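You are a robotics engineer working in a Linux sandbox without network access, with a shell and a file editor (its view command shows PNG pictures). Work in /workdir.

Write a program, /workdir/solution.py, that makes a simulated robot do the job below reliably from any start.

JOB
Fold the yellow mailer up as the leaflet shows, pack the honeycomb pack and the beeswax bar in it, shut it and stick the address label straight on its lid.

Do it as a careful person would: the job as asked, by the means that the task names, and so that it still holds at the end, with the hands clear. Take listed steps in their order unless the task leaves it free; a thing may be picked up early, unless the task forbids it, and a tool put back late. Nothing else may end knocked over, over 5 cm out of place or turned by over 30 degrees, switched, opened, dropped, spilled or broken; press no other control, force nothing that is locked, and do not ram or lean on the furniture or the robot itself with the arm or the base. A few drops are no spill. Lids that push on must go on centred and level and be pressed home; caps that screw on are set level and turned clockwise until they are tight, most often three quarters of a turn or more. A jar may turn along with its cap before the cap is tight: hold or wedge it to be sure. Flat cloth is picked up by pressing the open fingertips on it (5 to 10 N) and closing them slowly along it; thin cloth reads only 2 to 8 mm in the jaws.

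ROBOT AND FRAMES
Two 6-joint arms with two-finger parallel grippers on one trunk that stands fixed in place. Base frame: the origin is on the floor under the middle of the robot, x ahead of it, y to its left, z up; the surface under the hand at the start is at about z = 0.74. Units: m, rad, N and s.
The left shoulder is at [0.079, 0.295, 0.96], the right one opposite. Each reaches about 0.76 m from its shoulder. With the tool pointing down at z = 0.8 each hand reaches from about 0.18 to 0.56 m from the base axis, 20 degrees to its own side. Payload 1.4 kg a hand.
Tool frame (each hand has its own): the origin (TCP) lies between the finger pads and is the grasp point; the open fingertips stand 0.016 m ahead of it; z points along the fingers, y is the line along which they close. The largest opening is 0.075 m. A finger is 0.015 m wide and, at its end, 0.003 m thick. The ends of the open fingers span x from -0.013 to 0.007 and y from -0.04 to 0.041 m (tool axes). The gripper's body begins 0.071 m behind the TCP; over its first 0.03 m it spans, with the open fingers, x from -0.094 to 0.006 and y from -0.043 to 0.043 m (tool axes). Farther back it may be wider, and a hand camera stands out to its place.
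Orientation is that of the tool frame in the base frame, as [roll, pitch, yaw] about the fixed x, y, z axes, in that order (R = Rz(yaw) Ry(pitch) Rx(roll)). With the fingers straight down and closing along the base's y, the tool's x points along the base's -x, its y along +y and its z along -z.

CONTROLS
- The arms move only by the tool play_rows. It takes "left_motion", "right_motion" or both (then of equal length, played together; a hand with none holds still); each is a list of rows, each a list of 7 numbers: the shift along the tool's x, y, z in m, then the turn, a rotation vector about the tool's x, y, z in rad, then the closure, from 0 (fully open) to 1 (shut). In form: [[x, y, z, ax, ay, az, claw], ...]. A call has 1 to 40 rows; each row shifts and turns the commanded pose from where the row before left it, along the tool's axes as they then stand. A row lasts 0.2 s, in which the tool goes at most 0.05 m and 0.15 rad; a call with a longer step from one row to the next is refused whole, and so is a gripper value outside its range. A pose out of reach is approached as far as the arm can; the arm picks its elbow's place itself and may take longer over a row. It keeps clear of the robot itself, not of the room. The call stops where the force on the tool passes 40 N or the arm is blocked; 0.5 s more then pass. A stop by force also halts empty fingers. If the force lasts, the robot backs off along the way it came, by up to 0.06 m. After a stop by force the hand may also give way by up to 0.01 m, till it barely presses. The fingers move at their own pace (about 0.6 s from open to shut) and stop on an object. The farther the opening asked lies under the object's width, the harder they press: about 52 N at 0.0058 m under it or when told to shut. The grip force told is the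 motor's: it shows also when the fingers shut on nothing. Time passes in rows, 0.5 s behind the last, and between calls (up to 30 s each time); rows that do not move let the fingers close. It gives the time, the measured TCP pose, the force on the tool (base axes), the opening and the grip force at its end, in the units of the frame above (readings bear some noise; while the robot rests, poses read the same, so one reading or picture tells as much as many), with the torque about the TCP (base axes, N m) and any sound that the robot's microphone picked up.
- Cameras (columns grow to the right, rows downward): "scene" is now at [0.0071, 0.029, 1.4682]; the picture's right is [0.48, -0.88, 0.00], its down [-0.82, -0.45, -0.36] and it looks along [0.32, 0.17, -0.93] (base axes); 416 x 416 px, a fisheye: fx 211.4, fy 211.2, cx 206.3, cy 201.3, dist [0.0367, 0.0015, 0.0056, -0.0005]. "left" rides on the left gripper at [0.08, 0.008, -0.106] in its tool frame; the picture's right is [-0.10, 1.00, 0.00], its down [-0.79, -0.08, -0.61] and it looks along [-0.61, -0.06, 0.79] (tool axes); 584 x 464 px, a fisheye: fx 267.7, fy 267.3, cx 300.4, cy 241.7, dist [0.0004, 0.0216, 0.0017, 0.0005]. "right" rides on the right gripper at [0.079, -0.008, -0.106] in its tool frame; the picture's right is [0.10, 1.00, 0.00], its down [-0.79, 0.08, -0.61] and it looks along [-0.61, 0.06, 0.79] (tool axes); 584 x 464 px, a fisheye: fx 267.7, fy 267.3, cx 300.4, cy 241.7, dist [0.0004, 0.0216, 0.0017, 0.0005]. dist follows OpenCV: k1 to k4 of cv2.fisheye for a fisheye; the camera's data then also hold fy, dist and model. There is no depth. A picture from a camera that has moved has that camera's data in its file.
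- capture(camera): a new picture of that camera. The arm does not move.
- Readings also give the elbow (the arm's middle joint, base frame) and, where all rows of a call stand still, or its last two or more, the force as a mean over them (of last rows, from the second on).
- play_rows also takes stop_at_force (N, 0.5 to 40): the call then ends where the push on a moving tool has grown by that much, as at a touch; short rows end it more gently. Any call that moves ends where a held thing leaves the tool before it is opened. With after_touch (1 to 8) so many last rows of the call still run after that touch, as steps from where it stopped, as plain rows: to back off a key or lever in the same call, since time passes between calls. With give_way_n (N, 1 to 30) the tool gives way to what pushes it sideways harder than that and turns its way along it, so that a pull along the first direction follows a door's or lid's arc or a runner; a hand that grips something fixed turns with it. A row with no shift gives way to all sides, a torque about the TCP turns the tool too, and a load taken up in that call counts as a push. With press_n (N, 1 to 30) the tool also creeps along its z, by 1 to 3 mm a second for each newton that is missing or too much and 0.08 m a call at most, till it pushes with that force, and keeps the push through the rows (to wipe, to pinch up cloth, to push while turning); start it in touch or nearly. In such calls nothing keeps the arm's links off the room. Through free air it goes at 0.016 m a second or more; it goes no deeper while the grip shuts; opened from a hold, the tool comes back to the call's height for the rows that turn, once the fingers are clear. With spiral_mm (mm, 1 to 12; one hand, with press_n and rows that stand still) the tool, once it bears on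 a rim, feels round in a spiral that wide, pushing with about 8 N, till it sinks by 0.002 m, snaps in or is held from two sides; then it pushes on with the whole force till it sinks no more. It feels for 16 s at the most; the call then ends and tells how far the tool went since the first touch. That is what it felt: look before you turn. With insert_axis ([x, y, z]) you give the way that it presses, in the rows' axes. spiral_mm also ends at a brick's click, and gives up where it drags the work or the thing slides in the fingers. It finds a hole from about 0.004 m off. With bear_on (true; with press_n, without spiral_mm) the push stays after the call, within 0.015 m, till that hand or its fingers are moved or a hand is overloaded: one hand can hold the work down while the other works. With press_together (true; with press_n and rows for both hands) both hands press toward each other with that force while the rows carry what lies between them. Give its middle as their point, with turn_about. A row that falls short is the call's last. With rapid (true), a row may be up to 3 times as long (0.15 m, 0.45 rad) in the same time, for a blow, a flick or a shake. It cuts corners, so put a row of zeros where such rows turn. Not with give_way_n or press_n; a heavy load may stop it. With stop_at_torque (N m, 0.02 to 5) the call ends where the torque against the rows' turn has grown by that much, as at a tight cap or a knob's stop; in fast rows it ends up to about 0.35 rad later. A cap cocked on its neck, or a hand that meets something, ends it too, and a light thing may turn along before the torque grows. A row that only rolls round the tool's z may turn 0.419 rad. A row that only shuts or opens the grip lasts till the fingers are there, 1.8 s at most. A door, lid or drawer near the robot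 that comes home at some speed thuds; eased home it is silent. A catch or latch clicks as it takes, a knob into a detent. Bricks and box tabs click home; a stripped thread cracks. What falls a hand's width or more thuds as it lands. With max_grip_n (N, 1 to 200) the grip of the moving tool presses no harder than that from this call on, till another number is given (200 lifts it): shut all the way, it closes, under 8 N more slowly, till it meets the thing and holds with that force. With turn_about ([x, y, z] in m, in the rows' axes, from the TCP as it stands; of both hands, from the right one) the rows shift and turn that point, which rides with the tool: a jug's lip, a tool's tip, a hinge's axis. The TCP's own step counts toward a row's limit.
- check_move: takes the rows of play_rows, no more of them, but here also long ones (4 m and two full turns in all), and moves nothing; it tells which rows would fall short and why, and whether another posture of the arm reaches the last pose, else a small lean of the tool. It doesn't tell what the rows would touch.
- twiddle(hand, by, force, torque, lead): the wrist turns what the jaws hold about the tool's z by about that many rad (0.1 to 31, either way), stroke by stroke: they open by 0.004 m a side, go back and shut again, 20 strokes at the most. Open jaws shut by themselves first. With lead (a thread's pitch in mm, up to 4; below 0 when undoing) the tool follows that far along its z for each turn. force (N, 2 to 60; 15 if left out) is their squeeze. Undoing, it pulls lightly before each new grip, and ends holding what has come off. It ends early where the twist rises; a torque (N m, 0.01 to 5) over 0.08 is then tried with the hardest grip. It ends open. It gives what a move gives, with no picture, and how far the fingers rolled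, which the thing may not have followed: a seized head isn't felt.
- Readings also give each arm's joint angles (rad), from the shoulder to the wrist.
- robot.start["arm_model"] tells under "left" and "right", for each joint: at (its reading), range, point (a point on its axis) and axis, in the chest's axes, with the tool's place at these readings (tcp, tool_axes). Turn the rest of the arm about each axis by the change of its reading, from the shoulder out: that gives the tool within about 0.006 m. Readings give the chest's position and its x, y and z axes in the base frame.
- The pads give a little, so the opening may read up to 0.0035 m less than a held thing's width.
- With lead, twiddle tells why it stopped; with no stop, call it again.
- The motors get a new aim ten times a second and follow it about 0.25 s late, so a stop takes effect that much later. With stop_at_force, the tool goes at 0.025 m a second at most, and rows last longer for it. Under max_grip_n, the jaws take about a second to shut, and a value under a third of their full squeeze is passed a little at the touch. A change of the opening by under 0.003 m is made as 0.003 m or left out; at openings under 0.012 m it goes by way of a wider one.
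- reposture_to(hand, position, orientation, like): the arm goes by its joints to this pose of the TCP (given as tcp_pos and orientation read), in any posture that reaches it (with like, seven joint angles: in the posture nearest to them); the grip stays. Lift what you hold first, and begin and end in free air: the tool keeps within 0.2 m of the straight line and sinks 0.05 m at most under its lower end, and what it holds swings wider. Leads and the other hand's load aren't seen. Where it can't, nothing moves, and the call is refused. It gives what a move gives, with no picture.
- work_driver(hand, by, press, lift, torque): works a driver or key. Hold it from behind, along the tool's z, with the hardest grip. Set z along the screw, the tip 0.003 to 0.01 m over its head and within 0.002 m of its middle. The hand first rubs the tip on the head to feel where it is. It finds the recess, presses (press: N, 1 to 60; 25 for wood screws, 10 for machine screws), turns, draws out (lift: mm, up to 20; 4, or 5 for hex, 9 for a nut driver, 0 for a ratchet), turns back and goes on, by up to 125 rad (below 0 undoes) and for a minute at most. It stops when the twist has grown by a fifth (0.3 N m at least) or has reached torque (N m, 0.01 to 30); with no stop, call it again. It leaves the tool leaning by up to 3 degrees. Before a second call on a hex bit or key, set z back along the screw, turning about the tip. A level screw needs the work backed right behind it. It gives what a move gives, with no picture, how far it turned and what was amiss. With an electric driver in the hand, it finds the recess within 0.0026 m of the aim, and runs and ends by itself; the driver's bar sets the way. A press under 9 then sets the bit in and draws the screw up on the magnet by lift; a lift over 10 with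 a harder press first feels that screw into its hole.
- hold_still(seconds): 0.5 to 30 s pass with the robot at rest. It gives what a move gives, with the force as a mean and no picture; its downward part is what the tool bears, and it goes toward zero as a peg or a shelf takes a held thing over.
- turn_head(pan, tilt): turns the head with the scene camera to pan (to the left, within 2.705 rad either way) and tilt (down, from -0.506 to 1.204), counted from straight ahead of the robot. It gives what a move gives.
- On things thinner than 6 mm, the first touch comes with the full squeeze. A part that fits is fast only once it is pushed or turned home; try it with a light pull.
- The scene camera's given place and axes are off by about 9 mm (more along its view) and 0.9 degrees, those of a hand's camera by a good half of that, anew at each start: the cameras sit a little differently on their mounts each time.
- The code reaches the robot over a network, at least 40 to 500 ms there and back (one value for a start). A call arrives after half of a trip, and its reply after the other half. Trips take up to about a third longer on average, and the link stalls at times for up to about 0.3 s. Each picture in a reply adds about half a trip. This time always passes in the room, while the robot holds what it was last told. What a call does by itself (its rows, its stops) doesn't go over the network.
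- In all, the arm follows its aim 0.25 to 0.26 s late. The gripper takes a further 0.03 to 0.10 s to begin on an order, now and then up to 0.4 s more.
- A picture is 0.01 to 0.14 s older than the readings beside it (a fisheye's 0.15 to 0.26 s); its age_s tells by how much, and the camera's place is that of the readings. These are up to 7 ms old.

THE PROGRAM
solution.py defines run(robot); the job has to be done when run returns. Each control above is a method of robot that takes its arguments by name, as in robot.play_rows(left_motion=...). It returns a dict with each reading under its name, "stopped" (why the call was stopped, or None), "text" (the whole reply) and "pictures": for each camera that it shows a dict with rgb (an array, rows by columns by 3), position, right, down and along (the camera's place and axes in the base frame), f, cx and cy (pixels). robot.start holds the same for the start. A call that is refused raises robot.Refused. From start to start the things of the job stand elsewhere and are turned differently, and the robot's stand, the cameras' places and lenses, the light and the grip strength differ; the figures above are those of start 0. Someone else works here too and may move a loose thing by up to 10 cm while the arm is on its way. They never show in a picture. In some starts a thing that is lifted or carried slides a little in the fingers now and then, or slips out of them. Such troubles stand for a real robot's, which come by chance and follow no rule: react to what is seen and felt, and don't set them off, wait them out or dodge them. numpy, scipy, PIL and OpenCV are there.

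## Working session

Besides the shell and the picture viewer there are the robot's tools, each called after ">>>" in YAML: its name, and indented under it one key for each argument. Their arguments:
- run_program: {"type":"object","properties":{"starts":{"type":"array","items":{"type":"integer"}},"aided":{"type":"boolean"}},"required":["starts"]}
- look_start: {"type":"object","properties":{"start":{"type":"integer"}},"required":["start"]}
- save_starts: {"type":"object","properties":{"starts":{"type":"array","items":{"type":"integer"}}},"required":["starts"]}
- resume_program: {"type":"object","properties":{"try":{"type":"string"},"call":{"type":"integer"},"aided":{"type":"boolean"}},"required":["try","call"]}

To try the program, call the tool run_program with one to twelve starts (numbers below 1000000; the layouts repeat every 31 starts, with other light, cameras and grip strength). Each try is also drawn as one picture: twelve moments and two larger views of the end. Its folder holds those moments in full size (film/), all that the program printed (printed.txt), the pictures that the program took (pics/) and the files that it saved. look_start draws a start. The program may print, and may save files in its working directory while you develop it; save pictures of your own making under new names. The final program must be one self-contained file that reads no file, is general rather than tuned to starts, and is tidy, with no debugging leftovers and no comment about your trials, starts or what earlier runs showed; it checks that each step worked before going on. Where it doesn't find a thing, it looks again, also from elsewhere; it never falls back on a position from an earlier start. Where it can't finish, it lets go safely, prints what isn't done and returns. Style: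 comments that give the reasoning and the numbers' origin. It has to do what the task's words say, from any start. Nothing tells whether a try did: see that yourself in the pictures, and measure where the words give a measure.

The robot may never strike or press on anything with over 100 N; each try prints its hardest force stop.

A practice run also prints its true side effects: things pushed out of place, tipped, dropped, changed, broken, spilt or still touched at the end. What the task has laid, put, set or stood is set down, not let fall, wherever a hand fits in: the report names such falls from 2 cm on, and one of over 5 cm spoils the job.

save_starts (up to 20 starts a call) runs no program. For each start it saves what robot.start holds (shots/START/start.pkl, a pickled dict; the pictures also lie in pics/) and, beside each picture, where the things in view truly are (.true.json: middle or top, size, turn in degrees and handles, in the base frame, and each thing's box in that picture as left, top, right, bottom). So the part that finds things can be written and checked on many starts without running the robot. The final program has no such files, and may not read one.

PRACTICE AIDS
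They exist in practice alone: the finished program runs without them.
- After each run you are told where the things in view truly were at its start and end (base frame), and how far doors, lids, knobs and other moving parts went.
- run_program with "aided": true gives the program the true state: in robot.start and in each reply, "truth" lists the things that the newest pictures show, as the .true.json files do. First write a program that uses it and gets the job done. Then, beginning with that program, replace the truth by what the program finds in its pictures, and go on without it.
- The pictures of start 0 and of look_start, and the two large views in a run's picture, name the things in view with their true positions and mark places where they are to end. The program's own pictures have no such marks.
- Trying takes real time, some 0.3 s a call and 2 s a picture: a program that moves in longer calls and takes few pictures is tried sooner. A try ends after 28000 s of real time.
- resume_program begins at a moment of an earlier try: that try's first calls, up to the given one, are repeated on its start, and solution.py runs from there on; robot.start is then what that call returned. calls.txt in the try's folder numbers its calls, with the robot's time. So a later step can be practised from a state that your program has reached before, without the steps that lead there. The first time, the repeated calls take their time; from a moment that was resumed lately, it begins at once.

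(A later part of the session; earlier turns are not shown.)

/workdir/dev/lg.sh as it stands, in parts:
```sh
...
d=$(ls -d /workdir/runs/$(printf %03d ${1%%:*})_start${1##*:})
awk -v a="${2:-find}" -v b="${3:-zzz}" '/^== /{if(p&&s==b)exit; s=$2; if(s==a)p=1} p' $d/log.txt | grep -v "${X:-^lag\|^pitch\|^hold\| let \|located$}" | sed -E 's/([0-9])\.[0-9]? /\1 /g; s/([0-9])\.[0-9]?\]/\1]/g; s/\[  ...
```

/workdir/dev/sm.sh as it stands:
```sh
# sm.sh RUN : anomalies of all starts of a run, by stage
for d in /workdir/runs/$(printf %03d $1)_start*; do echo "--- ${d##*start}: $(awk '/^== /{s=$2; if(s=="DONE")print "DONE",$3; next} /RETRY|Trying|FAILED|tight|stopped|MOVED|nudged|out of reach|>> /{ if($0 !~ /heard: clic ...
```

>>> run_program:
  starts: [2005,2006,3110,1027,1030,3141]
  aided: true

```text
start 2005: the program ran to its end; ended at 723 s after 326 calls; force stops 0; side effects: none; picture: runs/080_start2005/film.png
truly, at the start (base frame, m): yellow mailer middle [0.435, -0.075, 0.741], turned -101.0 degrees; honeycomb pack middle [0.483, 0.292, 0.753], turned -90.0 degrees; yellow mailer inside top [0.438, -0.076, 0.743], turned -101.0 degrees; beeswax bar middle [0.278, 0.114, 0.75], turned -138.0 degrees; address label middle [0.519, -0.328, 0.815], turned -96.0 degrees; yellow mailer right front ear middle [0.327, -0.178, 0.741], turned to -0.0 degrees (shut 90.0, open 0.0); yellow mailer right outer wall middle [0.411, -0.2, 0.741], turned to -0.0 degrees (shut 90.0, open 0.0); yellow mailer left front ear middle [0.371, 0.06, 0.741], turned to -0.0 degrees (shut 90.0, open 0.0); yellow mailer right wall top middle [0.405, -0.232, 0.741], turned to 0.0 degrees (shut 90.0, open 0.0); yellow mailer right inner wall middle [0.399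, -0.263, 0.741], turned to 0.0 degrees (shut 90.0, open 0.0); yellow mailer front wall middle [0.348, -0.059, 0.741], turned to 0.0 degrees (shut 90.0, open 0.0); yellow mailer right back ear middle [0.498, -0.21, 0.741], turned to 0.0 degrees (shut 90.0, open 0.0); yellow mailer left wall top middle [0.464, 0.082, 0.741], turned to 0.0 degrees (shut 90.0, open 0.0); yellow mailer left outer wall middle [0.458, 0.05, 0.741], turned to -0.0 degrees (shut 90.0, open 0.0); yellow mailer left inner wall middle [0.47, 0.113, 0.741], turned to 0.0 degrees (shut 90.0, open 0.0); yellow mailer back wall middle [0.521, -0.091, 0.741], turned to -0.0 degrees (shut 90.0, open 0.0)
truly, at the end (base frame, m): yellow mailer middle [0.393, -0.019, 0.741], turned -87.0 degrees; honeycomb pack middle [0.483, 0.292, 0.753], turned -90.0 degrees; yellow mailer inside top [0.397, -0.019, 0.743], turned -87.0 degrees; beeswax bar middle [0.37, 0.321, 0.75], turned -176.0 degrees; address label middle [0.519, -0.328, 0.815], turned -96.0 degrees; suction nozzle middle [0.4, 0.816, 0.765], turned -90.0 degrees; label feeder middle [0.562, -0.332, 0.777], turned -96.0 degrees
truly, parts that move: yellow mailer right front ear turns from 90 (shut) to 0 (open) degrees: -0 at the start, -17.3 to 155.5 on the way, 89.5 at the end; yellow mailer right outer wall turns from 90 (shut) to 0 (open) degrees: -0 at the start, -0 to 90.5 on the way, 89.6 at the end; yellow mailer left front ear turns from 90 (shut) to 0 (open) degrees: -0 at the start, -17.3 to 154.9 on the way, 89.5 at the end; yellow mailer right wall top turns from 90 (shut) to 0 (open) degrees: 0 at the start, 0 to 99.2 on the way, 80.7 at the end; yellow mailer right inner wall turns from 90 (shut) to 0 (open) degrees: 0 at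 the start, 0 to 107.9 on the way, 98.5 at the end; yellow mailer front wall turns from 90 (shut) to 0 (open) degrees: 0 at the start, 0 to 142.5 on the way, 88.9 at the end; yellow mailer right back ear turns from 90 (shut) to 0 (open) degrees: 0 at the start, 0 to 154 on the way, 89.5 at the end; yellow mailer left wall top turns from 90 (shut) to 0 (open) degrees: 0 at the start, -0.2 to 98.5 on the way, 82.7 at the end

start 2006: the program ran to its end; ended at 850 s after 334 calls; force stops 0; side effects: none; picture: runs/080_start2006/film.png
truly, at the start (base frame, m): yellow mailer middle [0.352, 0.092, 0.741], turned -83.0 degrees; honeycomb pack middle [0.294, 0.4, 0.753], turned -153.0 degrees; yellow mailer inside top [0.356, 0.092, 0.743], turned -83.0 degrees; beeswax bar middle [0.447, 0.405, 0.75], turned 180.0 degrees; address label middle [0.337, -0.225, 0.815], turned -120.0 degrees; yellow mailer right front ear middle [0.28, -0.039, 0.741], turned to -0.0 degrees (shut 90.0, open 0.0); yellow mailer left inner wall middle [0.33, 0.282, 0.741], turned to 0.0 degrees (shut 90.0, open 0.0); yellow mailer left wall top middle [0.334, 0.25, 0.741], turned to 0.0 degrees (shut 90.0, open 0.0); yellow mailer front wall middle [0.265, 0.082, 0.741], turned to 0.0 degrees (shut 90.0, open 0.0); yellow mailer left front ear middle [0.252, 0.202, 0.741], turned to -0.0 degrees (shut 90.0, open 0.0); yellow mailer left outer wall middle [0.337, 0.218, 0.741], turned to -0.0 degrees (shut 90.0, open 0.0); yellow mailer right outer wall middle [0.366, -0.035, 0.741], turned to -0.0 degrees (shut 90.0, open 0.0); yellow mailer right wall top middle [0.37, -0.067, 0.741], turned to 0.0 degrees (shut 90.0, open 0.0); yellow mailer right inner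 wall middle [0.374, -0.099, 0.741], turned to 0.0 degrees (shut 90.0, open 0.0); yellow mailer left back ear middle [0.424, 0.222, 0.741], turned to 0.0 degrees (shut 90.0, open 0.0); yellow mailer right back ear middle [0.452, -0.019, 0.741], turned to 0.0 degrees (shut 90.0, open 0.0)
truly, at the end (base frame, m): yellow mailer middle [0.405, 0.176, 0.741], turned -92.0 degrees; honeycomb pack middle [0.294, 0.4, 0.753], turned -153.0 degrees; yellow mailer inside top [0.409, 0.176, 0.743], turned -92.0 degrees; beeswax bar middle [0.447, 0.405, 0.75], turned 180.0 degrees; address label middle [0.337, -0.225, 0.815], turned -120.0 degrees; yellow mailer left wall top middle [0.408, 0.271, 0.8], turned to 82.4 degrees (shut 90.0, open 0.0); yellow mailer left front ear middle [0.375, 0.272, 0.77], turned to 89.5 degrees (shut 90.0, open 0.0); yellow mailer left lid wing middle [0.469, 0.282, 0.858], turned to 0.2 degrees (shut 90.0, open 0.0); label feeder middle [0.374, -0.247, 0.777], turned -120.0 degrees; yellow mailer left outer wall middle [0.408, 0.274, 0.771], turned to 89.6 degrees (shut 90.0, open 0.0); yellow mailer left inner wall middle [0.408, 0.267, 0.772], turned to 96.8 degrees (shut 90.0, open 0.0); yellow mailer left back ear middle [0.441, 0.27, 0.77], turned to 89.5 degrees (shut 90.0, open 0.0); yellow mailer front wall middle [0.346, 0.178, 0.77], turned to 89.0 degrees (shut 90.0, open 0.0); fuel cartridge middle [0.43, -0.85, 0.805], turned -90.0 degrees; yellow mailer tuck flap middle [0.467, 0.174, 0.94], turned to 0.1 degrees (shut 90.0, open 0.0); yellow mailer lid middle [0.466, 0.174, 0.857], turned to 0.3 degrees (shut 90.0, open 0.0)
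truly, parts that move: yellow mailer right front ear turns from 90 (shut) to 0 (open) degrees: -0 at the start, -19.9 to 155.8 on the way, 89.5 at the end; yellow mailer left inner wall turns from 90 (shut) to 0 (open) degrees: 0 at the start, 0 to 109.6 on the way, 96.8 at the end; yellow mailer left wall top turns from 90 (shut) to 0 (open) degrees: 0 at the start, -0.2 to 98.7 on the way, 82.4 at the end; yellow mailer front wall turns from 90 (shut) to 0 (open) degrees: 0 at the start, 0 to 143.4 on the way, 89 at the end; yellow mailer left front ear turns from 90 (shut) to 0 (open) degrees: -0 at the start, -19.9 to 154.7 on the way, 89.5 at the end; yellow mailer left outer wall turns from 90 (shut) to 0 (open) degrees: -0 at the start, -0 to 90.4 on the way, 89.6 at the end; yellow mailer right outer wall turns from 90 (shut) to 0 (open) degrees: -0 at the start, -0 to 90.4 on the way, 89.5 at the end; yellow mailer right wall top turns from 90 (shut) to 0 (open) degrees: 0 at the start, 0 to 99.3 on the way, 83.9 at the end

start 3110: the program ran to its end; ended at 750 s after 326 calls; force stops 0; side effects: none; picture: runs/080_start3110/film.png
truly, at the start (base frame, m): yellow mailer middle [0.377, 0.179, 0.741], turned -81.0 degrees; honeycomb pack middle [0.388, 0.483, 0.753], turned -52.0 degrees; yellow mailer inside top [0.381, 0.18, 0.743], turned -81.0 degrees; beeswax bar middle [0.497, 0.451, 0.75], turned 52.0 degrees; address label middle [0.386, -0.244, 0.815], turned -74.0 degrees; yellow mailer right front ear middle [0.311, 0.045, 0.741], turned to -0.0 degrees (shut 90.0, open 0.0); yellow mailer right outer wall middle [0.398, 0.053, 0.741], turned to -0.0 degrees (shut 90.0, open 0.0); yellow mailer right wall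 top middle [0.403, 0.021, 0.741], turned to 0.0 degrees (shut 90.0, open 0.0); yellow mailer right inner wall middle [0.408, -0.01, 0.741], turned to 0.0 degrees (shut 90.0, open 0.0); yellow mailer front wall middle [0.291, 0.165, 0.741], turned to 0.0 degrees (shut 90.0, open 0.0); yellow mailer left front ear middle [0.272, 0.284, 0.741], turned to -0.0 degrees (shut 90.0, open 0.0); yellow mailer left outer wall middle [0.357, 0.305, 0.741], turned to -0.0 degrees (shut 90.0, open 0.0); yellow mailer left wall top middle [0.352, 0.337, 0.741], turned to 0.0 degrees (shut 90.0, open 0.0); yellow mailer right back ear middle [0.482, 0.073, 0.741], turned to 0.0 degrees (shut 90.0, open 0.0); yellow mailer left inner wall middle [0.347, 0.368, 0.741], turned to 0.0 degrees (shut 90.0, open 0.0); yellow mailer back wall middle [0.464, 0.193, 0.741], turned to -0.0 degrees (shut 90.0, open 0.0)
truly, at the end (base frame, m): yellow mailer middle [0.368, 0.173, 0.741], turned -89.0 degrees; honeycomb pack middle [0.388, 0.483, 0.753], turned -52.0 degrees; yellow mailer inside top [0.372, 0.173, 0.743], turned -89.0 degrees; beeswax bar middle [0.497, 0.451, 0.75], turned 52.0 degrees; address label middle [0.386, -0.244, 0.815], turned -74.0 degrees; yellow mailer left lid wing middle [0.427, 0.282, 0.858], turned to 0.1 degrees (shut 90.0, open 0.0); yellow mailer left wall top middle [0.367, 0.268, 0.8], turned to 81.9 degrees (shut 90.0, open 0.0); yellow mailer left front ear middle [0.333, 0.268, 0.77], turned to 89.5 degrees (shut 90.0, open 0.0); yellow mailer left outer wall middle [0.367, 0.272, 0.771], turned to 89.6 degrees (shut 90.0, open 0.0); yellow mailer left inner wall middle [0.367, 0.264, 0.772], turned to 97.3 degrees (shut 90.0, open 0.0); yellow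 mailer left back ear middle [0.4, 0.269, 0.77], turned to 89.5 degrees (shut 90.0, open 0.0); label feeder middle [0.427, -0.233, 0.777], turned -74.0 degrees; yellow mailer tuck flap middle [0.43, 0.174, 0.94], turned to 0.0 degrees (shut 90.0, open 0.0); yellow mailer front wall middle [0.309, 0.172, 0.77], turned to 88.9 degrees (shut 90.0, open 0.0); yellow mailer lid middle [0.429, 0.174, 0.857], turned to 0.4 degrees (shut 90.0, open 0.0)
truly, parts that move: yellow mailer right front ear turns from 90 (shut) to 0 (open) degrees: -0 at the start, -24.1 to 156 on the way, 89.5 at the end; yellow mailer right outer wall turns from 90 (shut) to 0 (open) degrees: -0 at the start, -0 to 90.5 on the way, 89.5 at the end; yellow mailer right wall top turns from 90 (shut) to 0 (open) degrees: 0 at the start, -0.3 to 98.9 on the way, 83.4 at the end; yellow mailer right inner wall turns from 90 (shut) to 0 (open) degrees: 0 at the start, 0 to 106.6 on the way, 95.9 at the end; yellow mailer front wall turns from 90 (shut) to 0 (open) degrees: 0 at the start, 0 to 145 on the way, 88.9 at the end; yellow mailer left front ear turns from 90 (shut) to 0 (open) degrees: -0 at the start, -24.1 to 154.9 on the way, 89.5 at the end; yellow mailer left outer wall turns from 90 (shut) to 0 (open) degrees: -0 at the start, -0 to 90.4 on the way, 89.6 at the end; yellow mailer left wall top turns from 90 (shut) to 0 (open) degrees: 0 at the start, 0 to 98.7 on the way, 81.9 at the end

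start 1027: the program ran to its end; ended at 720 s after 326 calls; force stops 0; side effects: none; picture: runs/080_start1027/film.png
truly, at the start (base frame, m): yellow mailer middle [0.395, -0.03, 0.741], turned -84.0 degrees; honeycomb pack middle [0.286, 0.279, 0.753], turned -176.0 degrees; yellow mailer inside top [0.399, -0.03, 0.743], turned -84.0 degrees; beeswax bar middle [0.433, 0.297, 0.75], turned 156.0 degrees; address label middle [0.427, -0.411, 0.815], turned -71.0 degrees; yellow mailer left inner wall middle [0.376, 0.161, 0.741], turned to 0.0 degrees (shut 90.0, open 0.0); yellow mailer left wall top middle [0.379, 0.129, 0.741], turned to 0.0 degrees (shut 90.0, open 0.0); yellow mailer left outer wall middle [0.382, 0.097, 0.741], turned to -0.0 degrees (shut 90.0, open 0.0); yellow mailer left front ear middle [0.297, 0.082, 0.741], turned to -0.0 degrees (shut 90.0, open 0.0); yellow mailer left back ear middle [0.469, 0.099, 0.741], turned to 0.0 degrees (shut 90.0, open 0.0); yellow mailer right front ear middle [0.321, -0.159, 0.741], turned to -0.0 degrees (shut 90.0, open 0.0); yellow mailer right outer wall middle [0.408, -0.157, 0.741], turned to -0.0 degrees (shut 90.0, open 0.0); yellow mailer front wall middle [0.308, -0.039, 0.741], turned to 0.0 degrees (shut 90.0, open 0.0); yellow mailer right wall top middle [0.411, -0.189, 0.741], turned to 0.0 degrees (shut 90.0, open 0.0); yellow mailer right inner wall middle [0.415, -0.221, 0.741], turned to 0.0 degrees (shut 90.0, open 0.0); yellow mailer left lid wing middle [0.559, 0.096, 0.741], turned to 0.0 degrees (shut 90.0, open 0.0)
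truly, at the end (base frame, m): yellow mailer middle [0.383, 0.013, 0.741], turned -88.0 degrees; honeycomb pack middle [0.286, 0.279, 0.753], turned -176.0 degrees; yellow mailer inside top [0.387, 0.014, 0.743], turned -88.0 degrees; beeswax bar middle [0.433, 0.297, 0.75], turned 156.0 degrees; address label middle [0.427, -0.411, 0.815], turned -71.0 degrees; label feeder middle [0.467, -0.397, 0.777], turned -71.0 degrees; suction nozzle middle [0.4, 0.766, 0.765], turned -90.0 degrees
truly, parts that move: yellow mailer left inner wall turns from 90 (shut) to 0 (open) degrees: 0 at the start, 0 to 112.3 on the way, 96.5 at the end; yellow mailer left wall top turns from 90 (shut) to 0 (open) degrees: 0 at the start, -0.1 to 99 on the way, 82.7 at the end; yellow mailer left outer wall turns from 90 (shut) to 0 (open) degrees: -0 at the start, -0 to 90.5 on the way, 89.6 at the end; yellow mailer left front ear turns from 90 (shut) to 0 (open) degrees: -0 at the start, -21 to 155.6 on the way, 89.5 at the end; yellow mailer left back ear turns from 90 (shut) to 0 (open) degrees: 0 at the start, 0 to 152.1 on the way, 89.5 at the end; yellow mailer right front ear turns from 90 (shut) to 0 (open) degrees: -0 at the start, -21 to 155.5 on the way, 89.5 at the end; yellow mailer right outer wall turns from 90 (shut) to 0 (open) degrees: -0 at the start, -0 to 90.5 on the way, 89.6 at the end; yellow mailer front wall turns from 90 (shut) to 0 (open) degrees: 0 at the start, 0 to 143.8 on the way, 88.9 at the end

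start 1030: the program ran to its end; ended at 933 s after 388 calls; force stops 0; side effects: none; picture: runs/080_start1030/film.png
truly, at the start (base frame, m): yellow mailer middle [0.447, 0.04, 0.741], turned -18.0 degrees; honeycomb pack middle [0.546, 0.441, 0.753], turned 32.0 degrees; yellow mailer inside top [0.448, 0.044, 0.743], turned -18.0 degrees; beeswax bar middle [0.297, 0.311, 0.75], turned -65.0 degrees; address label middle [0.345, -0.26, 0.815], turned -75.0 degrees; yellow mailer left lid wing middle [0.398, 0.24, 0.741], turned to 0.0 degrees (shut 90.0, open 0.0); yellow mailer left back ear middle [0.358, 0.159, 0.741], turned to 0.0 degrees (shut 90.0, open 0.0); yellow mailer left front ear middle [0.306, -0.006, 0.741], turned to -0.0 degrees (shut 90.0, open 0.0); yellow mailer left inner wall middle [0.265, 0.098, 0.741], turned to 0.0 degrees (shut 90.0, open 0.0); yellow mailer left wall top middle [0.295, 0.089, 0.741], turned to 0.0 degrees (shut 90.0, open 0.0); yellow mailer left outer wall middle [0.326, 0.079, 0.741], turned to -0.0 degrees (shut 90.0, open 0.0); yellow mailer lid middle [0.5, 0.206, 0.741], turned to -0.0 degrees (shut 90.0, open 0.0); yellow mailer back wall middle [0.474, 0.124, 0.741], turned to -0.0 degrees (shut 90.0, open 0.0); yellow mailer front wall middle [0.421, -0.044, 0.741], turned to 0.0 degrees (shut 90.0, open 0.0); yellow mailer tuck flap middle [0.526, 0.285, 0.741], turned to -0.0 degrees (shut 90.0, open 0.0); label feeder middle [0.386, -0.249, 0.777], turned -75.0 degrees
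truly, at the end (base frame, m): yellow mailer middle [0.41, 0.168, 0.741], turned -90.0 degrees; honeycomb pack middle [0.546, 0.441, 0.753], turned 32.0 degrees; yellow mailer inside top [0.414, 0.168, 0.743], turned -90.0 degrees; beeswax bar middle [0.362, 0.404, 0.75], turned 19.0 degrees; address label middle [0.345, -0.26, 0.815], turned -75.0 degrees; yellow mailer left wall top middle [0.41, 0.263, 0.8], turned to 82.1 degrees (shut 90.0, open 0.0); yellow mailer left front ear middle [0.377, 0.263, 0.77], turned to 89.5 degrees (shut 90.0, open 0.0); yellow mailer left lid wing middle [0.47, 0.276, 0.858], turned to 0.1 degrees (shut 90.0, open 0.0); label feeder middle [0.386, -0.249, 0.777], turned -75.0 degrees; yellow mailer left outer wall middle [0.41, 0.266, 0.771], turned to 89.6 degrees (shut 90.0, open 0.0); yellow mailer left inner wall middle [0.41, 0.259, 0.772], turned to 97.1 degrees (shut 90.0, open 0.0); yellow mailer left back ear middle [0.443, 0.263, 0.769], turned to 89.5 degrees (shut 90.0, open 0.0); yellow mailer front wall middle [0.351, 0.167, 0.77], turned to 89.0 degrees (shut 90.0, open 0.0); yellow mailer tuck flap middle [0.471, 0.168, 0.94], turned to 0.1 degrees (shut 90.0, open 0.0)
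truly, parts that move: yellow mailer left lid wing turns from 90 (shut) to 0 (open) degrees: 0 at the start, 0 to 0.2 on the way, 0.1 at the end; yellow mailer left back ear turns from 90 (shut) to 0 (open) degrees: 0 at the start, 0 to 154.4 on the way, 89.5 at the end; yellow mailer left front ear turns from 90 (shut) to 0 (open) degrees: -0 at the start, -27.7 to 154.9 on the way, 89.5 at the end; yellow mailer left inner wall turns from 90 (shut) to 0 (open) degrees: 0 at the start, 0 to 109.5 on the way, 97.1 at the end; yellow mailer left wall top turns from 90 (shut) to 0 (open) degrees: 0 at the start, -0.3 to 99.1 on the way, 82.1 at the end; yellow mailer left outer wall turns from 90 (shut) to 0 (open) degrees: -0 at the start, -0 to 90.5 on the way, 89.6 at the end; yellow mailer lid turns from 90 (shut) to 0 (open) degrees: -0 at the start, -0 to 0.2 on the way, 0 at the end; yellow mailer back wall turns from 90 (shut) to 0 (open) degrees: -0 at the start, -1.9 to 89.5 on the way, 89.4 at the end

start 3141: the program ran to its end; ended at 719 s after 333 calls; force stops 0; side effects: none; picture: runs/080_start3141/film.png
truly, at the start (base frame, m): yellow mailer middle [0.377, 0.179, 0.741], turned -81.0 degrees; honeycomb pack middle [0.388, 0.483, 0.753], turned -52.0 degrees; yellow mailer inside top [0.381, 0.18, 0.743], turned -81.0 degrees; beeswax bar middle [0.497, 0.451, 0.75], turned 52.0 degrees; address label middle [0.386, -0.244, 0.815], turned -74.0 degrees; yellow mailer right front ear middle [0.311, 0.045, 0.741], turned to -0.0 degrees (shut 90.0, open 0.0); yellow mailer right outer wall middle [0.398, 0.053, 0.741], turned to -0.0 degrees (shut 90.0, open 0.0); yellow mailer right wall top middle [0.403, 0.021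, 0.741], turned to 0.0 degrees (shut 90.0, open 0.0); yellow mailer right inner wall middle [0.408, -0.01, 0.741], turned to 0.0 degrees (shut 90.0, open 0.0); yellow mailer front wall middle [0.291, 0.165, 0.741], turned to 0.0 degrees (shut 90.0, open 0.0); yellow mailer right back ear middle [0.482, 0.073, 0.741], turned to 0.0 degrees (shut 90.0, open 0.0); yellow mailer back wall middle [0.464, 0.193, 0.741], turned to -0.0 degrees (shut 90.0, open 0.0); yellow mailer left front ear middle [0.272, 0.284, 0.741], turned to -0.0 degrees (shut 90.0, open 0.0); label feeder middle [0.427, -0.233, 0.777], turned -74.0 degrees; yellow mailer left inner wall middle [0.347, 0.368, 0.741], turned to 0.0 degrees (shut 90.0, open 0.0); yellow mailer left outer wall middle [0.357, 0.305, 0.741], turned to -0.0 degrees (shut 90.0, open 0.0)
truly, at the end (base frame, m): yellow mailer middle [0.379, 0.173, 0.741], turned -89.0 degrees; honeycomb pack middle [0.388, 0.483, 0.753], turned -52.0 degrees; yellow mailer inside top [0.383, 0.173, 0.743], turned -89.0 degrees; beeswax bar middle [0.497, 0.451, 0.75], turned 52.0 degrees; address label middle [0.386, -0.244, 0.815], turned -74.0 degrees; yellow mailer left lid wing middle [0.438, 0.282, 0.858], turned to 0.1 degrees (shut 90.0, open 0.0); yellow mailer left wall top middle [0.378, 0.268, 0.8], turned to 82.7 degrees (shut 90.0, open 0.0); yellow mailer left front ear middle [0.344, 0.268, 0.77], turned to 89.5 degrees (shut 90.0, open 0.0); yellow mailer left outer wall middle [0.378, 0.271, 0.771], turned to 89.6 degrees (shut 90.0, open 0.0); yellow mailer left inner wall middle [0.378, 0.264, 0.772], turned to 96.5 degrees (shut 90.0, open 0.0); yellow mailer left back ear middle [0.411, 0.268, 0.769], turned to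 89.5 degrees (shut 90.0, open 0.0); label feeder middle [0.427, -0.233, 0.777], turned -74.0 degrees; yellow mailer tuck flap middle [0.44, 0.174, 0.94], turned to -0.0 degrees (shut 90.0, open 0.0); yellow mailer front wall middle [0.319, 0.172, 0.77], turned to 89.0 degrees (shut 90.0, open 0.0); yellow mailer lid middle [0.439, 0.174, 0.857], turned to -0.1 degrees (shut 90.0, open 0.0)
truly, parts that move: yellow mailer right front ear turns from 90 (shut) to 0 (open) degrees: -0 at the start, -27.5 to 155.5 on the way, 89.5 at the end; yellow mailer right outer wall turns from 90 (shut) to 0 (open) degrees: -0 at the start, -0 to 90.5 on the way, 89.6 at the end; yellow mailer right wall top turns from 90 (shut) to 0 (open) degrees: 0 at the start, -0.4 to 99.3 on the way, 82.4 at the end; yellow mailer right inner wall turns from 90 (shut) to 0 (open) degrees: 0 at the start, 0 to 109.2 on the way, 96.9 at the end; yellow mailer front wall turns from 90 (shut) to 0 (open) degrees: 0 at the start, 0 to 146.2 on the way, 89 at the end; yellow mailer right back ear turns from 90 (shut) to 0 (open) degrees: 0 at the start, 0 to 155 on the way, 89.5 at the end; yellow mailer back wall turns from 90 (shut) to 0 (open) degrees: -0 at the start, -0.1 to 89.5 on the way, 89.3 at the end; yellow mailer left front ear turns from 90 (shut) to 0 (open) degrees: -0 at the start, -27.5 to 155.5 on the way, 89.5 at the end
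```

```bash
cd /workdir/dev; ./sm.sh 80; for s in 2005 2006 3110 1027 1030 3141; do echo "-- $s"; grep -h "pushed\|cracked" ../runs/080_start$s/log.txt | sed -E 's/([0-9])\.[0-9]? /\1 /g; s/([0-9])\.[0-9]?\]/\1]/g; s/\[ +/[/g; s/ +/ /g; s/ w0 g3[0-9]//g' | cut -c1-150; done; grep "spot left" ../runs/080_start2005/log.txt
```

```text
--- 1027: rfe:tight left 0.7;DONE 719.3;
--- 1030: bring:Trying to sync right;rfe:tight left 0.6;DONE 932.6;
--- 2005: rfe:tight left 0.62;DONE 722.9;
--- 2006: rfe:tight left 0.6;DONE 849.1;
--- 3110: rfe:tight left 0.6;DONE 749.6;
--- 3141: rfe:tight left 0.6;DONE 718.4;
-- 2005
66 pushed r:[144 82 1] lag[-2 0 3 ] F[10 3 2] w30 g5 l:[-64 27 -0] lag[5 -2 0] F[-9 -1 21]
67 cracked r:[132 82 37] lag[-2 0 -3] F[6 -2 2] w30 g2 Rbe=42
135 pushed l:[-142 81 0] lag[4 -0 2] F[-12 -6 1] w30 g5 r:[58 17 -4] lag[-0 -4 -2] F[4 4 16] w0 g40
136 cracked l:[-131 82 35] lag[2 0 -5] F[-6 -1 1] w30 g3 Lbe=39
171 pushed l:[-214 -8 0] lag[2 -1 2] F[-9 3 5] w30 g4 r:[16 -1 -0] lag[-3 -1 0] F[9 -2 22] w0 g41
172 cracked l:[-191 -7 52] lag[-3 -0 -7] F[-4 -0 -0] w30 g2 Lo=2 Lt=30 Li=23
214 pushed r:[217 -6 1 ] lag[0 0 2] F[10 4 2] w30 g5 l:[-15 -5 -2] lag[4 -5 -0] F[-8 -5 24] w0 g41 M(2,-1,-0)
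215 cracked r:[181 -7 57] lag[-6 0 -2] F[1 -0 -0] M(2,-1,-0) Rt=9 Ri=5
219 pushed r:[216 -7 0] lag[-0 -0 3] F[11 1 3] w30 g5 l:[-15 -4 -2] lag[4 -5 -0] F[-9 -4 24] w0 g41 M(3,-1,-0)
220 cracked r:[184 -7 57] lag[-3 0 -2] F[3 -3 -0] w30 g1 M(2,-1,-0) Ro=9 Rt=33 Ri=23
-- 2006
63 pushed r:[143 82 -0] lag[-4 0 2] F[13 -5 2] w30 g5 l:[-65 28 -0] lag[4 -1 0] F[-10 -0 22] w0 g42
64 cracked r:[131 84 37] lag[-3 2 -3] F[6 -3 3] w30 g2 Rbe=42
131 pushed l:[-142 80 0] lag[4 -1 2] F[-11 2 3] w30 g4 r:[53 19 -3] lag[-3 -3 -0] F[5 1 16] w0 g42 M(1,2,-0)
132 cracked l:[-130 81 38] lag[4 -1 -3] F[-5 0 0] w30 g2 M(1,2,-0) Lbe=42
167 pushed l:[-213 -8 0] lag[3 -1 2 ] F[-9 -4 1] w30 g5 r:[15 -1 -2] lag[-4 -1 0] F[11 -4 19] w0 g42
168 cracked l:[-189 -7 54] lag[-1 -0 -5] F[-3 0 0] w30 g1 Lo=2 Lt=32 Li=22
225 pushed r:[213 -3 -0] lag[-3 3 3 ] F[8 3 3] w30 g5 l:[-18 -1 -1] lag[1 -1 -0] F[-6 -2 19] w0 g42
226 cracked r:[190 -4 53] lag[2 2 -4] F[3 0 2] w30 g2 Ro=4 Rt=31 Ri=20
-- 3110
56 pushed r:[144 79 -0] lag[-3 -2 2] F[12 -6 3] w30 g5 l:[-64 28 1] lag[5 -1 0] F[-10 -2 22 ] w0 g42
57 cracked r:[134 80 33] lag[-0 -1 -6] F[4 4 1] w30 g2 Rbe=37
121 pushed l:[-143 82 2] lag[4 0 2] F[-12 -4 3] w30 g4 r:[53 17 -4] lag[-5 -3 -1] F[9 -0 20] w0 g45
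122 cracked l:[-133 83 37] lag[1 1 -5] F[-6 -0 2 ] w30 g3 Lbe=39
156 pushed l:[-214 -6 1] lag[2 1 2 ] F[-10 3 2] w30 g5 r:[16 -3 -2] lag[-3 -3 -0] F[10 -2 22] w0 g44
157 cracked l:[-180 -4 55] lag[7 2 -5] F[-0 -0 -1] Lt=6 Li=4
161 pushed l:[-212 -6 0] lag[4 0 2] F[-9 3 4] w30 g5 r:[16 -3 -2] lag[-3 -3 -0] F[10 -2 22 ] w0 g44
162 cracked l:[-183 -3 55] lag[4 3 -5] F[-3 3 -1] w30 g1 Lo=12 Lt=28 Li=20
219 pushed r:[213 -7 -1 ] lag[-3 -0 2] F[8 3 3] w30 g4 l:[-13 -2 0] lag[6 -3 -1] F[-6 1 12 ] w0 g45
220 cracked r:[193 -7 51] lag[5 -0 -6] F[4 -0 0] w30 g1 Ro=5 Rt=28 Ri=18
-- 1027
55 pushed r:[144 81 1] lag[-2 -0 2] F[11 1 3] w31 g5 l:[-66 29 -0] lag[3 -0 1 ] F[-11 -3 20]
56 cracked r:[133 82 37] lag[-1 0 -4] F[6 0 2] w30 g3 Rbe=41
122 pushed l:[-142 83 0] lag[5 1 2] F[-10 -0 1] w31 g4 r:[50 21 -0] lag[-4 -3 0] F[10 -3 24]
123 cracked l:[-132 84 33] lag[1 2 -7] F[-6 2 1 ] w30 g2 Lbe=37
158 pushed l:[-213 -6 -0] lag[3 0 2] F[-11 -2 6] w31 g5 r:[17 0 0] lag[-2 0 0] F[11 -0 21]
159 cracked l:[-183 -4 53] lag[4 2 -5] F[-0 -1 -0] Lt=8 Li=4
215 pushed r:[216 -6 0] lag[-0 0 2 ] F[10 -0 5] w31 g5 l:[-17 -2 -2] lag[2 -3 -1 ] F[-7 -3 24]
216 cracked r:[181 -8 56] lag[-6 -1 -3] F[-0 1 -1] Rt=8 Ri=5
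220 pushed r:[215 -7 -0 ] lag[-1 -0 2] F[11 -3 8] w31 g4 l:[-17 -2 -1] lag[2 -3 -0] F[-8 -3 19]
221 cracked r:[184 -6 55] lag[-3 0 -4] F[2 0 -0] w30 g1 Ro=11 Rt=30 Ri=22
-- 1030
98 pushed r:[146 81 2] lag[-1 -0 2] F[12 -6 3] w31 g5 l:[-65 28 -2] lag[4 -1 0] F[-10 -2 22]
99 cracked r:[135 82 37] lag[0 0 -5 ] F[7 0 1] w30 g3 Rbe=40
167 pushed l:[-143 81 -1] lag[3 -0 2] F[-10 -3 3] w30 g5 r:[55 16 -4] lag[-2 -6 -4] F[4 3 19] M(0,2,1)
168 cracked l:[-133 81 32] lag[1 -0 -6] F[-6 -2 2 ] w30 g3 M(0,2,1) Lbe=38
203 pushed l:[-214 -7 -2 ] lag[2 -0 1] F[-11 1 5] w30 g5 r:[36 -2 0] lag[-4 -2 -0] F[4 1 19] M(0,1,1)
204 cracked l:[-181 -5 52] lag[6 1 -5] F[0 -0 -1] M(0,1,1) Lt=8 Li=5
209 pushed l:[-213 -7 -2 ] lag[3 -0 2] F[-9 -0 7] w30 g4 r:[36 -1 0] lag[-4 -2 -0] F[10 -3 22] M(0,1,1)
210 cracked l:[-183 -5 51] lag[4 2 -7] F[-2 -2 0] Lo=10 Lt=30 Li=21
267 pushed r:[216 -7 1] lag[-0 -0 3] F[12 -2 1 ] w31 g5 l:[-18 -2 -3 ] lag[1 -2 -1] F[-10 -3 27]
268 cracked r:[185 -5 57] lag[-2 1 -2] F[2 -4 0] Rt=8 Ri=3
-- 3141
56 pushed r:[145 81 0] lag[-2 -0 3] F[8 6 6] w30 g5 l:[-66 28 0] lag[3 -1 0] F[-10 -2 23] w0 g43
57 cracked r:[135 82 34] lag[0 -0 -6] F[7 -2 2] w30 g3 Rbe=38
122 pushed l:[-142 81 1] lag[4 -0 2] F[-10 5 3] w30 g5 r:[52 18 -3] lag[-5 -2 -0] F[6 1 15 ] w0 g45
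123 cracked l:[-133 82 35] lag[1 0 -7 ] F[-6 0 1] w30 g3 Lbe=37
158 pushed l:[-213 -7 1] lag[3 -0 1] F[-9 1 1] w30 g4 r:[15 -4 -2] lag[-4 -4 -0] F[9 -2 23] w0 g45
159 cracked l:[-181 -5 56] lag[7 1 -5] F[0 1 -1] Lt=8 Li=4
163 pushed l:[-212 -8 0] lag[4 -1 2] F[-10 3 7 ] w30 g4 r:[15 -4 -1] lag[-4 -4 0] F[6 2 22] w0 g45
164 cracked l:[-183 -6 55] lag[4 0 -5] F[-2 -4 0] w30 g1 Lo=11 Lt=30 Li=20
220 pushed r:[214 -8 -0] lag[-2 -1 2] F[11 -0 5 ] w30 g4 l:[-17 -5 -1] lag[2 -5 -0] F[-9 -2 27] w0 g45
221 cracked r:[181 -6 54] lag[-6 0 -4] F[2 -3 0] Rt=6 Ri=3
226 pushed r:[212 -7 -0] lag[-4 -0 3 ] F[12 -0 5] w30 g5 l:[-16 -4 -0] lag[3 -4 -0] F[-10 -2 24] w0 g45 Rt=5
227 cracked r:[183 -6 55] lag[-4 0 -3] F[5 -4 0] w30 g1 Ro=13 Rt=29 Ri=20
  spot left bar (276,108,41) score0.84 found0.73 err(-3.1,-0.5,-0.3)
```

```bash
cd /workdir/dev; python3 wrap.py w; python3 final.py; mkdir -p old/81; cp p_*.py old/81/; cp ../solution.py old/81/solution_final.py; diff old/75/solution_final.py ../solution.py; wc -l ../solution.py
```

```text
unused {'run': 2283, 'numpy': 13, '_': 2291}
undefined set()
self.* unset set()
2295 lines; over {110: 136, 120: 0, 130: 0, 140: 0, 150: 0}
1318c1318
<         for _ in range(4):
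---
>         for _ in range(6):
1500c1500
<         for deep in (0.0035, 0.005, 0.0065):
---
>         for deep in (0.0055, 0.007, 0.0085):
1505a1506,1507
>             # The edge is only 2.6 mm high and the fingertip creeps up it for as long as it lifts, so the lift is quick.
>             # In three rows it holds from a push of 4 N on; in seven it would need twice that.
1508c1510
<                            for a in np.linspace(5, top, 7)])
---
>                            for a in np.linspace(0, top, 4)[1:]])
1511c1513
<             slipped = (arm.where() - arm.aim.p) @ level_push > 0.0014 * level_push @ level_push
---
>             slipped = (arm.where() - arm.aim.p) @ level_push > 0.0012 * level_push @ level_push
1812c1814,1818
<         seen = self.spot(self.eyes.view("left"), name, 0.04) if thing.base == TABLE else thing
---
>         seen = thing
>         if thing.base == TABLE:
>             # at the table's edge the outline is partly lost against the floor; it then has to fill its old silhouette
>             view = self.eyes.view("left")
>             seen = self.spot(view, name, 0.04) or (thing if view.misses(thing) < 1 else None)
2294 ../solution.py
```

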